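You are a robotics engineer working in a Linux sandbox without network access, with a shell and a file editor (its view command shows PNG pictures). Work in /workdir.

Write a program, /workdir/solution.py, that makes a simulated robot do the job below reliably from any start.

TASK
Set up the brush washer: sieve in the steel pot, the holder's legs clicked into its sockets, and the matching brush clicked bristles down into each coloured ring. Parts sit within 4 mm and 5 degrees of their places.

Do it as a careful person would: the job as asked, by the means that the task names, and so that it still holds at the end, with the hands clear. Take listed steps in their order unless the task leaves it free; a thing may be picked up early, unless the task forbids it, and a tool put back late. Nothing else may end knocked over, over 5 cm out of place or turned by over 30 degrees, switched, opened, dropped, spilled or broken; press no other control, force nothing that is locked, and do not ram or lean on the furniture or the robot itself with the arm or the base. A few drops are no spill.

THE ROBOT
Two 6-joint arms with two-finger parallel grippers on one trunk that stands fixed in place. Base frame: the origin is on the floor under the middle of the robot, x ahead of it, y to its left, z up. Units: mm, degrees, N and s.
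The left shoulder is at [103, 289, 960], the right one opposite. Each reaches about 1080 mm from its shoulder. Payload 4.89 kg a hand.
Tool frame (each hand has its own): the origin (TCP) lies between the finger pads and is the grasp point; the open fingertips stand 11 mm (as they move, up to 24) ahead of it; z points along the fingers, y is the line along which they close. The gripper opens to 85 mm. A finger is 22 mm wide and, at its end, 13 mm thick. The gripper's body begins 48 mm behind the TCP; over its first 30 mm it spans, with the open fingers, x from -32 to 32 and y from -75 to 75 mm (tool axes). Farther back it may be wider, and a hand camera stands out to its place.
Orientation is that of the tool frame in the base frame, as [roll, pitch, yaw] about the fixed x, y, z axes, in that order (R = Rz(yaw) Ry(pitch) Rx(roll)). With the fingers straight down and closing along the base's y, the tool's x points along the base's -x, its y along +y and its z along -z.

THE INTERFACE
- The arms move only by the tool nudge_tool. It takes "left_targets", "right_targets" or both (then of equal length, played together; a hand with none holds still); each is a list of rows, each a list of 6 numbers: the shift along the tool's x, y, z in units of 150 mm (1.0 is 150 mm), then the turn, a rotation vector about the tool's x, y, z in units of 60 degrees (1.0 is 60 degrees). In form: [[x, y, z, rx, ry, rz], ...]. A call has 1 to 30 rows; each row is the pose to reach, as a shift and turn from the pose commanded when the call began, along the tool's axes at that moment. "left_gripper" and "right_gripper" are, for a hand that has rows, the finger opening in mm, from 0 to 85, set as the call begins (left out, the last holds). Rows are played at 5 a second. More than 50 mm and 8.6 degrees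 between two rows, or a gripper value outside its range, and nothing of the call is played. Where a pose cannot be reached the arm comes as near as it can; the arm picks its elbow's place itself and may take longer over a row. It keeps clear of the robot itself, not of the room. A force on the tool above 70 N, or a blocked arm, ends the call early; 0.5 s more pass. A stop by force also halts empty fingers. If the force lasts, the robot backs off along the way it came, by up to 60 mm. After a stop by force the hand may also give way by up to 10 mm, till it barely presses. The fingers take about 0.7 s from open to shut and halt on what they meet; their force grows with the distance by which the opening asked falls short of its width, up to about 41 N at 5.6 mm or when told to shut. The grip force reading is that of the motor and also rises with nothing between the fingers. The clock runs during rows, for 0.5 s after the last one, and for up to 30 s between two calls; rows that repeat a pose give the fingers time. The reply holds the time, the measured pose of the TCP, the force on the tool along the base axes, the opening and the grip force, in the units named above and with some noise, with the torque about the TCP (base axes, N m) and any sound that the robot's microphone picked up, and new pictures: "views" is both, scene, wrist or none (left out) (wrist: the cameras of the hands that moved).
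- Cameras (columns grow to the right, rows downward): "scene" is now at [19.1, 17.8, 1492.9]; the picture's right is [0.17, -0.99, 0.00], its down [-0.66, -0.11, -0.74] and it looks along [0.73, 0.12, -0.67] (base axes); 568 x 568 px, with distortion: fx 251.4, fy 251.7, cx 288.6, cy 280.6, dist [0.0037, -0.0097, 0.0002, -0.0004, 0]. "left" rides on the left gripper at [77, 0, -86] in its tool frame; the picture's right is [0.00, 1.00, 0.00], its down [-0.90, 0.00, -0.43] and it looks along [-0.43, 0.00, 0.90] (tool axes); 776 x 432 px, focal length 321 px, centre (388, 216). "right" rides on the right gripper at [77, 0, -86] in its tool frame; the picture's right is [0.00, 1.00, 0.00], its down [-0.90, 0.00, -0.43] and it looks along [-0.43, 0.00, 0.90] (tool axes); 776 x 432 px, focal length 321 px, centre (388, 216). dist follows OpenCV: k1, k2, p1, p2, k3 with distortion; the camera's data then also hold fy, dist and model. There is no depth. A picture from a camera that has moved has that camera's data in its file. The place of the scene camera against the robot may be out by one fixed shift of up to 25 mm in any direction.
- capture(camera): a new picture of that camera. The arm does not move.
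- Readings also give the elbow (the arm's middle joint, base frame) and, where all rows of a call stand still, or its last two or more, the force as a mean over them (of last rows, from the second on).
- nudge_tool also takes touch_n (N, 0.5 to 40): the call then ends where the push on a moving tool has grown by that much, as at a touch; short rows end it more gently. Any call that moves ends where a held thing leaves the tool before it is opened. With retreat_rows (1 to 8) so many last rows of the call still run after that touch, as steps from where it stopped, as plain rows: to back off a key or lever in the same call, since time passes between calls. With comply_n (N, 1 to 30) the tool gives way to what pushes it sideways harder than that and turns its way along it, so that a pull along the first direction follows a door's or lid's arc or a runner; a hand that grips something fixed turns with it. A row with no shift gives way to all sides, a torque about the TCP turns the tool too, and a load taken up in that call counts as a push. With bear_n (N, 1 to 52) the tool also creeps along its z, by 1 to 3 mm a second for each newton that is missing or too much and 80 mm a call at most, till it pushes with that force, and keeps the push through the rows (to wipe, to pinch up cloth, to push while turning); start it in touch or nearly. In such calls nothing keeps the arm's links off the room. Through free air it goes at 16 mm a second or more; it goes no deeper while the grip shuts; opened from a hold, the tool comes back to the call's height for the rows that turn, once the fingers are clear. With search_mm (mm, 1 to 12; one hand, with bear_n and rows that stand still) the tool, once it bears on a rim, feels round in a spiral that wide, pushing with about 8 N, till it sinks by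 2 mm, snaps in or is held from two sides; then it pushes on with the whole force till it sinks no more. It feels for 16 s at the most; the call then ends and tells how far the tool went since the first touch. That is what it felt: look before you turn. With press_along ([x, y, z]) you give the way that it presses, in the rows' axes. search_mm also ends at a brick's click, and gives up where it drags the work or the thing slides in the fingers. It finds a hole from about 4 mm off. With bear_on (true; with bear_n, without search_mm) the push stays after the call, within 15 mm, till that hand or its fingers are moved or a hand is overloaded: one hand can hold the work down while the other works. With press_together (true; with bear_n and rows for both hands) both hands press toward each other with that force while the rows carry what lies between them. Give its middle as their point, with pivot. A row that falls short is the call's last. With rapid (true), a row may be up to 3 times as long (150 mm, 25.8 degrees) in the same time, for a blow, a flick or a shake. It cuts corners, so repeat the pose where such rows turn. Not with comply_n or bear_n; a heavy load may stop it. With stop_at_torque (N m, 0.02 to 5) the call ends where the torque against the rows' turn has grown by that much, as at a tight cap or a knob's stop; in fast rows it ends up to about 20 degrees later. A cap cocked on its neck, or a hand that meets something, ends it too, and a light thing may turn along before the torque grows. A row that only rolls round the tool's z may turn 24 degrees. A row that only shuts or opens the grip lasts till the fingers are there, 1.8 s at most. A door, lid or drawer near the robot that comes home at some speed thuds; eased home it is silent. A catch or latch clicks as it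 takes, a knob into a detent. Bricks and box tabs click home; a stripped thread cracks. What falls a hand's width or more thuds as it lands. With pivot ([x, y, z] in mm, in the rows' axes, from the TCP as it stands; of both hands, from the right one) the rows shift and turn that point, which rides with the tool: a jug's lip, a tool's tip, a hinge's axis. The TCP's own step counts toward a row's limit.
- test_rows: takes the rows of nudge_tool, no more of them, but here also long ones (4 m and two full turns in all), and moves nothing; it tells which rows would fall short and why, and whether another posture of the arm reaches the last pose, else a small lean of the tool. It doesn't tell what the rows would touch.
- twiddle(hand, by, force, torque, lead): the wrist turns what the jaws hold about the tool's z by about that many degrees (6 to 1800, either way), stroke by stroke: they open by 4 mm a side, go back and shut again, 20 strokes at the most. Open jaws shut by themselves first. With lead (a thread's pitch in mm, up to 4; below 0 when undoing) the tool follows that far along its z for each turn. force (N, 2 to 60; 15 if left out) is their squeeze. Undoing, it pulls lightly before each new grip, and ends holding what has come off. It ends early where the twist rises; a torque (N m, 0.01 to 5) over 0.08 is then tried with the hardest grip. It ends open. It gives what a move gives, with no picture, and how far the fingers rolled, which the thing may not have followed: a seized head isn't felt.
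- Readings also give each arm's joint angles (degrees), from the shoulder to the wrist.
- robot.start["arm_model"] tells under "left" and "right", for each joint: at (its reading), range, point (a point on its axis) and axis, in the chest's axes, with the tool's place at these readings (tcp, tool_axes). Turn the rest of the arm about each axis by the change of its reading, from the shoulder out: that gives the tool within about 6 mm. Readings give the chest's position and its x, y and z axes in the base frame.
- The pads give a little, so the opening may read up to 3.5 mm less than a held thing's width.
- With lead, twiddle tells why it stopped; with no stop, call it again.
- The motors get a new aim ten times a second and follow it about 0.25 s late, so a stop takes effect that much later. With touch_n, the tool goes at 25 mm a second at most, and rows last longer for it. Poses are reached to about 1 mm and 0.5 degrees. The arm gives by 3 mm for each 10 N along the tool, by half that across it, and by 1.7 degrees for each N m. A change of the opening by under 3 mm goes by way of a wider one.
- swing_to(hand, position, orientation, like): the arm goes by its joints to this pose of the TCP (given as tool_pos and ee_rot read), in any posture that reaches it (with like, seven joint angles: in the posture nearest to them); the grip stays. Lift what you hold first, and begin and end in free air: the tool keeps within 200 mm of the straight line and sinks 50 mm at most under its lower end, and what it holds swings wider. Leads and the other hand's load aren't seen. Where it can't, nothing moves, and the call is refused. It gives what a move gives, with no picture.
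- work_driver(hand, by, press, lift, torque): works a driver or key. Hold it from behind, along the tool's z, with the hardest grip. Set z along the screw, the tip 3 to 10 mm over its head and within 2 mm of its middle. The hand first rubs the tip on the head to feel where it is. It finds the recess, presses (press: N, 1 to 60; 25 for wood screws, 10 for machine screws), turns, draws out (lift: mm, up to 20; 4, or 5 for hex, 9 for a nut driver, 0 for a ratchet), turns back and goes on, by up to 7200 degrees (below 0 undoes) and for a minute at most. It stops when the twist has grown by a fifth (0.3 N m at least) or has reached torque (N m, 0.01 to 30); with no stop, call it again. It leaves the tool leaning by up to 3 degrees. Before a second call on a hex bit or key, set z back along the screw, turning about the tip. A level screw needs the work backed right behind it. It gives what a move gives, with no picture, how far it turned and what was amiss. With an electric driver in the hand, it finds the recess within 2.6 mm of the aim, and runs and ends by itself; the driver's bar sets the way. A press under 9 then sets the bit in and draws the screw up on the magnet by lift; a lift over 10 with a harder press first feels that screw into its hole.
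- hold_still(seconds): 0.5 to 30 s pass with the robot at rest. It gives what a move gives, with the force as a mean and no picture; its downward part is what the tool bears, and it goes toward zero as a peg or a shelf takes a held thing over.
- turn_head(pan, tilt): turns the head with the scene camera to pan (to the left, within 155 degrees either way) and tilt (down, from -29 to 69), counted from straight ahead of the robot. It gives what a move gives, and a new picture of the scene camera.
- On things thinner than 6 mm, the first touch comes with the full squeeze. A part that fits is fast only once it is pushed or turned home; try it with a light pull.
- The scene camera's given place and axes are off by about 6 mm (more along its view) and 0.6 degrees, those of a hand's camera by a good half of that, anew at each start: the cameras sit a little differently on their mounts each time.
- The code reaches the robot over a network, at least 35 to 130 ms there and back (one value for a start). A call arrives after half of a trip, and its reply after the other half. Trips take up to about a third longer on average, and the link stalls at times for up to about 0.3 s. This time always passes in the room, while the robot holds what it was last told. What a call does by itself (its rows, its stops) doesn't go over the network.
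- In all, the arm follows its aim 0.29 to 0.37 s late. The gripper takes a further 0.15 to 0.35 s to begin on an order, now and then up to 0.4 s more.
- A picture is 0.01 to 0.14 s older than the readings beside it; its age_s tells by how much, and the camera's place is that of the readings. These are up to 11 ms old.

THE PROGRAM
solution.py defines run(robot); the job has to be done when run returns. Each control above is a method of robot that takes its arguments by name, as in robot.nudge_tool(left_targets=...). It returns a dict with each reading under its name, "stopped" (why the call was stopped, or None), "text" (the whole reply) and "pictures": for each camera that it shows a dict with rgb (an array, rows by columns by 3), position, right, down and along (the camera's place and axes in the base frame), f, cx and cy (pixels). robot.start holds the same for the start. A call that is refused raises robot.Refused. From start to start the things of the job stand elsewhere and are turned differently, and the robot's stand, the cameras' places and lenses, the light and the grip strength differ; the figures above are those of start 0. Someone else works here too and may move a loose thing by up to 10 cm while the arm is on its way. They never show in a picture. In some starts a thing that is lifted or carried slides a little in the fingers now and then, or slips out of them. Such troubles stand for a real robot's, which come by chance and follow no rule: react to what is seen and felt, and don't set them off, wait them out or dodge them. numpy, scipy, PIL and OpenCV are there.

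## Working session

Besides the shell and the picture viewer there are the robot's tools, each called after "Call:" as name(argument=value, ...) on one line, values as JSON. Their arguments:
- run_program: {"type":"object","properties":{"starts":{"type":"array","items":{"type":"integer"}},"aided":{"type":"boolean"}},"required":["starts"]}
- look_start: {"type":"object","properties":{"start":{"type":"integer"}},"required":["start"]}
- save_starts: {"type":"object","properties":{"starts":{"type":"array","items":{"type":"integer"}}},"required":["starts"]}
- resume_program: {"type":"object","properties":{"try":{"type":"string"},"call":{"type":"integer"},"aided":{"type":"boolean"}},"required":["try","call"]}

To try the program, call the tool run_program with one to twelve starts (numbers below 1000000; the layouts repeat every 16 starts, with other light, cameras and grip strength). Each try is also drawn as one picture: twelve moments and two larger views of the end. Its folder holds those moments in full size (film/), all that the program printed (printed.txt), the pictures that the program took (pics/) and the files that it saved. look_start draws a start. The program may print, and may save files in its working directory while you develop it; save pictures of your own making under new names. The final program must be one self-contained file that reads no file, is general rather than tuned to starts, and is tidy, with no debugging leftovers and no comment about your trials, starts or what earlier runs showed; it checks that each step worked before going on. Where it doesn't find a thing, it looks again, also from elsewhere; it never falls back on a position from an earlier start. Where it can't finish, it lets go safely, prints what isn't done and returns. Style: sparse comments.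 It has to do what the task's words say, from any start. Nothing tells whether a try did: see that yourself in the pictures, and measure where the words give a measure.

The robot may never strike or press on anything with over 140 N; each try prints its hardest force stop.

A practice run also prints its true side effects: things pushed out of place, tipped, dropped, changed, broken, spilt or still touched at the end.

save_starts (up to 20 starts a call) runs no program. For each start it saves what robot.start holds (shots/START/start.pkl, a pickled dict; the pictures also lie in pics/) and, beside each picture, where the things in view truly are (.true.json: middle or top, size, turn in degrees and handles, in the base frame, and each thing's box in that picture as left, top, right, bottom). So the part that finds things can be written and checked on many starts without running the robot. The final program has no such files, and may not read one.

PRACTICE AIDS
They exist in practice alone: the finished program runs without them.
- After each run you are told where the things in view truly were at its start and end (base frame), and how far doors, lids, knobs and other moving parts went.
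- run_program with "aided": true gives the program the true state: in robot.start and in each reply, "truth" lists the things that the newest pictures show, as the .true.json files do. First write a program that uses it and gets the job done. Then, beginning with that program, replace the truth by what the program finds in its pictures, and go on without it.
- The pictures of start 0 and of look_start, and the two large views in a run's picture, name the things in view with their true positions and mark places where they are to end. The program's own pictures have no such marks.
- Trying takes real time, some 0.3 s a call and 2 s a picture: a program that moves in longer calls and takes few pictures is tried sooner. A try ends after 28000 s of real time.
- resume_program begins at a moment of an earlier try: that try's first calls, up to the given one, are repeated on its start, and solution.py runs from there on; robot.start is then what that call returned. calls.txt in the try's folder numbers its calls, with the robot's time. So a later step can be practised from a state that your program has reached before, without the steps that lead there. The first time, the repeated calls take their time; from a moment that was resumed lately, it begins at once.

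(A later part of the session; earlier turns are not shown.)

View /workdir/pics/ends.png

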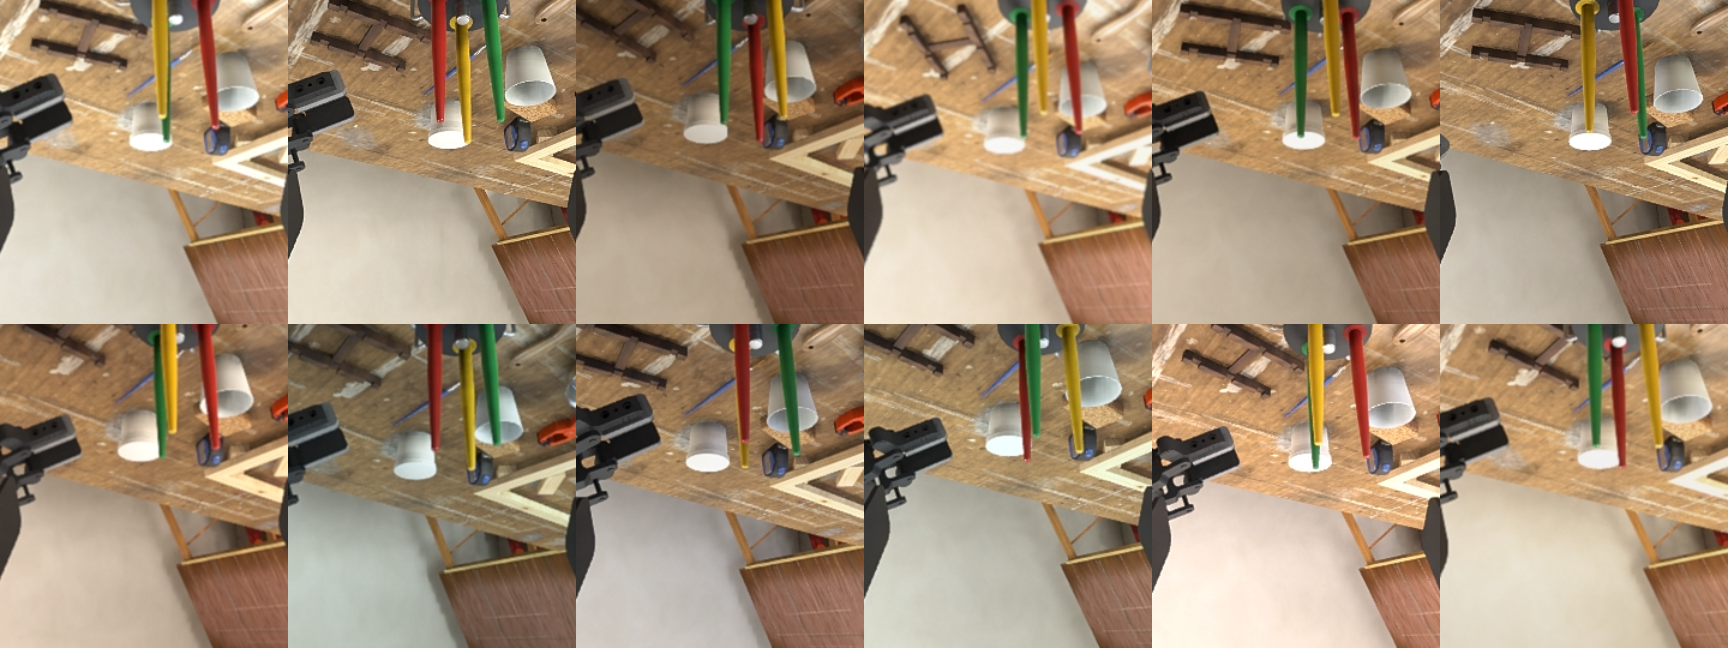

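Call:
run_program(starts=[99,122,123,124,125,126,127,128,132,133,134,135])

```text
start 99: the program ran to its end; ended at 426 s after 250 calls; force stops 0; side effects: none; picture: runs/023_start99/film.png
truly, at the start (base frame, mm): steel pot middle [755.0, 112.0, 840.0], turned -154.0 degrees; round sieve middle [731.0, 297.0, 845.0], turned -111.0 degrees; brush holder middle [751.0, 445.0, 844.0], turned -95.0 degrees; red bristle brush middle [729.0, -128.0, 818.0], turned 171.0 degrees; yellow bristle brush middle [788.0, -137.0, 818.0], turned 171.0 degrees; green bristle brush middle [670.0, -119.0, 818.0], turned 171.0 degrees; brush rest middle [731.0, -115.0, 809.0], turned -99.0 degrees; gesso tub lid middle [980.0, 370.0, 884.0], turned 0.0 degrees
truly, at the end (base frame, mm): steel pot middle [755.0, 112.0, 840.0], turned -154.0 degrees; round sieve middle [751.0, 119.0, 849.0], turned -124.0 degrees; brush holder middle [756.0, 111.0, 900.0], turned -154.0 degrees; red bristle brush middle [736.0, 96.0, 946.0], turned 34.0 degrees; yellow bristle brush middle [778.0, 117.0, 946.0], turned 32.0 degrees; green bristle brush middle [740.0, 143.0, 946.0], turned 29.0 degrees; brush rest middle [732.0, -115.0, 809.0], turned -98.0 degrees
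truly, parts that move: orange clamp lever turns from 2 (shut) to 48 (open) degrees: 1.5 at the start, 1.5 to 1.5 on the way, 1.5 at the end
The brush washer is set up.

start 122: the program ran to its end; ended at 436 s after 251 calls; force stops 0; side effects: none; picture: runs/023_start122/film.png
truly, at the start (base frame, mm): steel pot middle [816.0, 209.0, 840.0], turned 113.0 degrees; round sieve middle [800.0, 390.0, 845.0], turned 2.0 degrees; brush holder middle [825.0, 596.0, 844.0], turned -28.0 degrees; red bristle brush middle [857.0, -47.0, 818.0], turned 144.0 degrees; yellow bristle brush middle [906.0, -82.0, 818.0], turned 144.0 degrees; green bristle brush middle [809.0, -12.0, 818.0], turned 144.0 degrees
truly, at the end (base frame, mm): steel pot middle [816.0, 209.0, 840.0], turned 112.0 degrees; round sieve middle [823.0, 212.0, 849.0], turned -12.0 degrees; brush holder middle [824.0, 221.0, 900.0], turned -8.0 degrees; red bristle brush middle [848.0, 222.0, 946.0], turned 35.0 degrees; yellow bristle brush middle [801.0, 228.0, 946.0], turned 32.0 degrees; green bristle brush middle [819.0, 185.0, 946.0], turned 33.0 degrees
truly, parts that move: orange clamp lever turns from 2 (shut) to 48 (open) degrees: 1.5 at the start, 1.5 to 1.5 on the way, 1.5 at the end
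The brush washer is set up.

start 123: the program ran to its end; ended at 442 s after 244 calls; force stops 0; side effects: none; picture: runs/023_start123/film.png
truly, at the start (base frame, mm): steel pot middle [793.0, 120.0, 840.0], turned -146.0 degrees; round sieve middle [855.0, 328.0, 845.0], turned 101.0 degrees; brush holder middle [799.0, 486.0, 844.0], turned 2.0 degrees; red bristle brush middle [809.0, -117.0, 818.0], turned -157.0 degrees; yellow bristle brush middle [864.0, -93.0, 818.0], turned -157.0 degrees; green bristle brush middle [754.0, -140.0, 818.0], turned -157.0 degrees
truly, at the end (base frame, mm): steel pot middle [793.0, 120.0, 840.0], turned -146.0 degrees; round sieve middle [790.0, 126.0, 849.0], turned 85.0 degrees; brush holder middle [793.0, 134.0, 900.0], turned -26.0 degrees; red bristle brush middle [816.0, 127.0, 946.0], turned 25.0 degrees; yellow bristle brush middle [774.0, 148.0, 946.0], turned 20.0 degrees; green bristle brush middle [777.0, 102.0, 946.0], turned 23.0 degrees; brush rest middle [805.0, -103.0, 809.0], turned -66.0 degrees
truly, parts that move: orange clamp lever turns from 2 (shut) to 48 (open) degrees: 1.5 at the start, 1.5 to 1.5 on the way, 1.5 at the end
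The brush washer is set up.

start 124: the program ran to its end; ended at 435 s after 258 calls; force stops 0; side effects: none; picture: runs/023_start124/film.png
truly, at the start (base frame, mm): steel pot middle [694.0, 164.0, 840.0], turned 88.0 degrees; round sieve middle [785.0, 306.0, 845.0], turned -37.0 degrees; brush holder middle [717.0, 477.0, 844.0], turned 43.0 degrees; red bristle brush middle [755.0, -83.0, 818.0], turned -153.0 degrees; yellow bristle brush middle [808.0, -56.0, 818.0], turned -153.0 degrees; green bristle brush middle [701.0, -110.0, 818.0], turned -153.0 degrees; brush rest middle [748.0, -71.0, 809.0], turned -63.0 degrees
truly, at the end (base frame, mm): steel pot middle [694.0, 164.0, 840.0], turned 88.0 degrees; round sieve middle [702.0, 164.0, 849.0], turned -50.0 degrees; brush holder middle [692.0, 164.0, 900.0], turned 88.0 degrees; red bristle brush middle [689.0, 187.0, 946.0], turned 30.0 degrees; yellow bristle brush middle [687.0, 141.0, 946.0], turned 37.0 degrees; green bristle brush middle [728.0, 162.0, 946.0], turned 29.0 degrees; brush rest middle [749.0, -71.0, 809.0], turned -63.0 degrees
truly, parts that move: orange clamp lever turns from 2 (shut) to 48 (open) degrees: 1.5 at the start, 1.5 to 1.5 on the way, 1.5 at the end
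The brush washer is set up.

start 125: the program ran to its end; ended at 427 s after 244 calls; force stops 0; side effects: none; picture: runs/023_start125/film.png
truly, at the start (base frame, mm): steel pot middle [771.0, 160.0, 840.0], turned 2.0 degrees; round sieve middle [743.0, 328.0, 845.0], turned -77.0 degrees; brush holder middle [757.0, 535.0, 844.0], turned 5.0 degrees; red bristle brush middle [745.0, -33.0, 818.0], turned 178.0 degrees; yellow bristle brush middle [805.0, -34.0, 818.0], turned 178.0 degrees; green bristle brush middle [685.0, -31.0, 818.0], turned 178.0 degrees; brush rest middle [745.0, -19.0, 809.0], turned -91.0 degrees
truly, at the end (base frame, mm): steel pot middle [771.0, 160.0, 840.0], turned 2.0 degrees; round sieve middle [771.0, 154.0, 849.0], turned -90.0 degrees; brush holder middle [771.0, 162.0, 900.0], turned 2.0 degrees; red bristle brush middle [794.0, 167.0, 946.0], turned 31.0 degrees; yellow bristle brush middle [747.0, 166.0, 946.0], turned 27.0 degrees; green bristle brush middle [772.0, 126.0, 946.0], turned 25.0 degrees
truly, parts that move: orange clamp lever turns from 2 (shut) to 48 (open) degrees: 1.5 at the start, 1.5 to 1.5 on the way, 1.5 at the end
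The brush washer is set up.

start 126: the program ran to its end; ended at 473 s after 280 calls; force stops 0; side effects: none; picture: runs/023_start126/film.png
truly, at the start (base frame, mm): steel pot middle [724.0, 191.0, 840.0], turned 174.0 degrees; round sieve middle [784.0, 364.0, 845.0], turned -1.0 degrees; brush holder middle [780.0, 530.0, 844.0], turned -155.0 degrees; red bristle brush middle [724.0, -38.0, 818.0], turned -173.0 degrees; yellow bristle brush middle [784.0, -30.0, 818.0], turned -173.0 degrees; green bristle brush middle [665.0, -46.0, 818.0], turned -173.0 degrees; brush rest middle [722.0, -25.0, 809.0], turned -83.0 degrees
truly, at the end (base frame, mm): steel pot middle [723.0, 190.0, 840.0], turned 174.0 degrees; round sieve middle [724.0, 197.0, 849.0], turned -17.0 degrees; brush holder middle [723.0, 188.0, 900.0], turned 174.0 degrees; red bristle brush middle [699.0, 187.0, 946.0], turned 29.0 degrees; yellow bristle brush middle [746.0, 182.0, 946.0], turned 30.0 degrees; green bristle brush middle [727.0, 224.0, 946.0], turned 38.0 degrees; brush rest middle [723.0, -24.0, 809.0], turned -82.0 degrees
truly, parts that move: orange clamp lever turns from 2 (shut) to 48 (open) degrees: 1.5 at the start, 1.5 to 1.5 on the way, 1.5 at the end
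Trouble: the sieve has moved
Trouble: the views of the holder disagree
The brush washer is set up.

start 127: the program ran to its end; ended at 457 s after 250 calls; force stops 0; side effects: none; picture: runs/023_start127/film.png
truly, at the start (base frame, mm): steel pot middle [753.0, 187.0, 840.0], turned 14.0 degrees; round sieve middle [806.0, 326.0, 845.0], turned 92.0 degrees; brush holder middle [769.0, 489.0, 844.0], turned 167.0 degrees; red bristle brush middle [740.0, -83.0, 818.0], turned -167.0 degrees; yellow bristle brush middle [798.0, -70.0, 818.0], turned -167.0 degrees; green bristle brush middle [681.0, -97.0, 818.0], turned -167.0 degrees; brush rest middle [736.0, -70.0, 809.0], turned -77.0 degrees
truly, at the end (base frame, mm): steel pot middle [753.0, 187.0, 840.0], turned 14.0 degrees; round sieve middle [755.0, 179.0, 849.0], turned 80.0 degrees; brush holder middle [748.0, 173.0, 900.0], turned 134.0 degrees; red bristle brush middle [729.0, 187.0, 946.0], turned 31.0 degrees; yellow bristle brush middle [761.0, 153.0, 946.0], turned 31.0 degrees; green bristle brush middle [774.0, 198.0, 946.0], turned 32.0 degrees; brush rest middle [737.0, -70.0, 809.0], turned -77.0 degrees
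truly, parts that move: orange clamp lever turns from 2 (shut) to 48 (open) degrees: 1.5 at the start, 1.5 to 1.5 on the way, 1.5 at the end
Trouble: the part slipped out of the fingers
The brush washer is set up.

start 128: the program ran to its end; ended at 458 s after 251 calls; force stops 0; side effects: none; picture: runs/023_start128/film.png
truly, at the start (base frame, mm): steel pot middle [903.0, 192.0, 840.0], turned 0.0 degrees; round sieve middle [900.0, 369.0, 845.0], turned 80.0 degrees; brush holder middle [805.0, 571.0, 844.0], turned 164.0 degrees; red bristle brush middle [838.0, -41.0, 818.0], turned 176.0 degrees; yellow bristle brush middle [897.0, -45.0, 818.0], turned 176.0 degrees; green bristle brush middle [778.0, -37.0, 818.0], turned 176.0 degrees
truly, at the end (base frame, mm): steel pot middle [903.0, 192.0, 840.0], turned 0.0 degrees; round sieve middle [904.0, 184.0, 849.0], turned 68.0 degrees; brush holder middle [911.0, 180.0, 900.0], turned -121.0 degrees; red bristle brush middle [903.0, 158.0, 946.0], turned 27.0 degrees; yellow bristle brush middle [927.0, 198.0, 946.0], turned 30.0 degrees; green bristle brush middle [880.0, 199.0, 946.0], turned 27.0 degrees
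truly, parts that move: orange clamp lever turns from 2 (shut) to 48 (open) degrees: 1.5 at the start, 1.5 to 1.5 on the way, 1.5 at the end
The brush washer is set up.

start 132: the program ran to its end; ended at 432 s after 250 calls; force stops 0; side effects: none; picture: runs/023_start132/film.png
truly, at the start (base frame, mm): steel pot middle [789.0, 103.0, 840.0], turned 84.0 degrees; round sieve middle [832.0, 304.0, 845.0], turned -30.0 degrees; brush holder middle [841.0, 463.0, 844.0], turned -54.0 degrees; red bristle brush middle [775.0, -134.0, 818.0], turned -171.0 degrees; yellow bristle brush middle [835.0, -125.0, 818.0], turned -171.0 degrees; green bristle brush middle [716.0, -144.0, 818.0], turned -171.0 degrees; brush rest middle [773.0, -121.0, 809.0], turned -81.0 degrees
truly, at the end (base frame, mm): steel pot middle [789.0, 103.0, 840.0], turned 84.0 degrees; round sieve middle [797.0, 102.0, 849.0], turned -49.0 degrees; brush holder middle [802.0, 109.0, 900.0], turned -36.0 degrees; red bristle brush middle [823.0, 99.0, 946.0], turned 26.0 degrees; yellow bristle brush middle [785.0, 127.0, 946.0], turned 28.0 degrees; green bristle brush middle [781.0, 80.0, 946.0], turned 24.0 degrees; brush rest middle [774.0, -121.0, 809.0], turned -80.0 degrees
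truly, parts that move: orange clamp lever turns from 2 (shut) to 48 (open) degrees: 1.5 at the start, 1.5 to 1.5 on the way, 1.5 at the end
The brush washer is set up.

start 133: the program ran to its end; ended at 445 s after 248 calls; force stops 0; side effects: none; picture: runs/023_start133/film.png
truly, at the start (base frame, mm): steel pot middle [754.0, 105.0, 840.0], turned -180.0 degrees; round sieve middle [765.0, 255.0, 845.0], turned -16.0 degrees; brush holder middle [818.0, 426.0, 844.0], turned 132.0 degrees; red bristle brush middle [836.0, -117.0, 818.0], turned -170.0 degrees; yellow bristle brush middle [895.0, -106.0, 818.0], turned -170.0 degrees; green bristle brush middle [777.0, -127.0, 818.0], turned -170.0 degrees; brush rest middle [833.0, -103.0, 809.0], turned -80.0 degrees
truly, at the end (base frame, mm): steel pot middle [754.0, 105.0, 840.0], turned -180.0 degrees; round sieve middle [754.0, 112.0, 849.0], turned -27.0 degrees; brush holder middle [746.0, 116.0, 900.0], turned 60.0 degrees; red bristle brush middle [754.0, 139.0, 946.0], turned 32.0 degrees; yellow bristle brush middle [731.0, 98.0, 946.0], turned 30.0 degrees; green bristle brush middle [778.0, 99.0, 946.0], turned 31.0 degrees; brush rest middle [834.0, -103.0, 809.0], turned -80.0 degrees
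truly, parts that move: orange clamp lever turns from 2 (shut) to 48 (open) degrees: 1.5 at the start, 1.5 to 1.5 on the way, 1.5 at the end
The brush washer is set up.

start 134: the program ran to its end; ended at 449 s after 249 calls; force stops 0; side effects: none; picture: runs/023_start134/film.png
truly, at the start (base frame, mm): steel pot middle [886.0, 212.0, 840.0], turned -90.0 degrees; round sieve middle [847.0, 387.0, 845.0], turned -21.0 degrees; brush holder middle [830.0, 529.0, 844.0], turned -1.0 degrees; red bristle brush middle [853.0, -20.0, 818.0], turned 177.0 degrees; yellow bristle brush middle [913.0, -23.0, 818.0], turned 177.0 degrees; green bristle brush middle [794.0, -17.0, 818.0], turned 177.0 degrees
truly, at the end (base frame, mm): steel pot middle [886.0, 212.0, 840.0], turned -90.0 degrees; round sieve middle [880.0, 213.0, 849.0], turned -33.0 degrees; brush holder middle [888.0, 212.0, 900.0], turned -90.0 degrees; red bristle brush middle [892.0, 189.0, 946.0], turned 33.0 degrees; yellow bristle brush middle [893.0, 235.0, 946.0], turned 33.0 degrees; green bristle brush middle [852.0, 212.0, 946.0], turned 32.0 degrees
truly, parts that move: orange clamp lever turns from 2 (shut) to 48 (open) degrees: 1.5 at the start, 1.5 to 1.5 on the way, 1.5 at the end
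The brush washer is set up.

start 135: the program ran to its end; ended at 435 s after 238 calls; force stops 0; side effects: none; picture: runs/023_start135/film.png
truly, at the start (base frame, mm): steel pot middle [836.0, 176.0, 840.0], turned -105.0 degrees; round sieve middle [830.0, 399.0, 845.0], turned -56.0 degrees; brush holder middle [842.0, 540.0, 844.0], turned 92.0 degrees; red bristle brush middle [857.0, -60.0, 818.0], turned -164.0 degrees; yellow bristle brush middle [915.0, -44.0, 818.0], turned -164.0 degrees; green bristle brush middle [799.0, -76.0, 818.0], turned -164.0 degrees
truly, at the end (base frame, mm): steel pot middle [836.0, 176.0, 840.0], turned -105.0 degrees; round sieve middle [829.0, 177.0, 849.0], turned -71.0 degrees; brush holder middle [827.0, 187.0, 900.0], turned 15.0 degrees; red bristle brush middle [848.0, 197.0, 946.0], turned 33.0 degrees; yellow bristle brush middle [803.0, 185.0, 946.0], turned 23.0 degrees; green bristle brush middle [836.0, 152.0, 946.0], turned 32.0 degrees
truly, parts that move: orange clamp lever turns from 2 (shut) to 48 (open) degrees: 1.5 at the start, 1.5 to 1.5 on the way, 1.5 at the end
The brush washer is set up.
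```

```bash
cd /workdir && md5sum solution.py runs/023_start135/solution.py && tail -3 runs/006_start20/printed.txt; grep -c slipped runs/02[23]_start*/printed.txt | grep -v ':0'; grep -h Trouble runs/02[23]_start*/printed.txt | sort | uniq -c
```

```text
f029dc3e0142e44ba19223736194ff75  solution.py
f029dc3e0142e44ba19223736194ff75  runs/023_start135/solution.py
The brush washer is set up.
calls 252 cpu 104
runs/022_start87/printed.txt:2
runs/022_start91/printed.txt:1
runs/022_start94/printed.txt:2
runs/023_start127/printed.txt:1
      1 Trouble: the holder has moved
      6 Trouble: the part slipped out of the fingers
      1 Trouble: the sieve has moved
      1 Trouble: the views of the holder disagree
```

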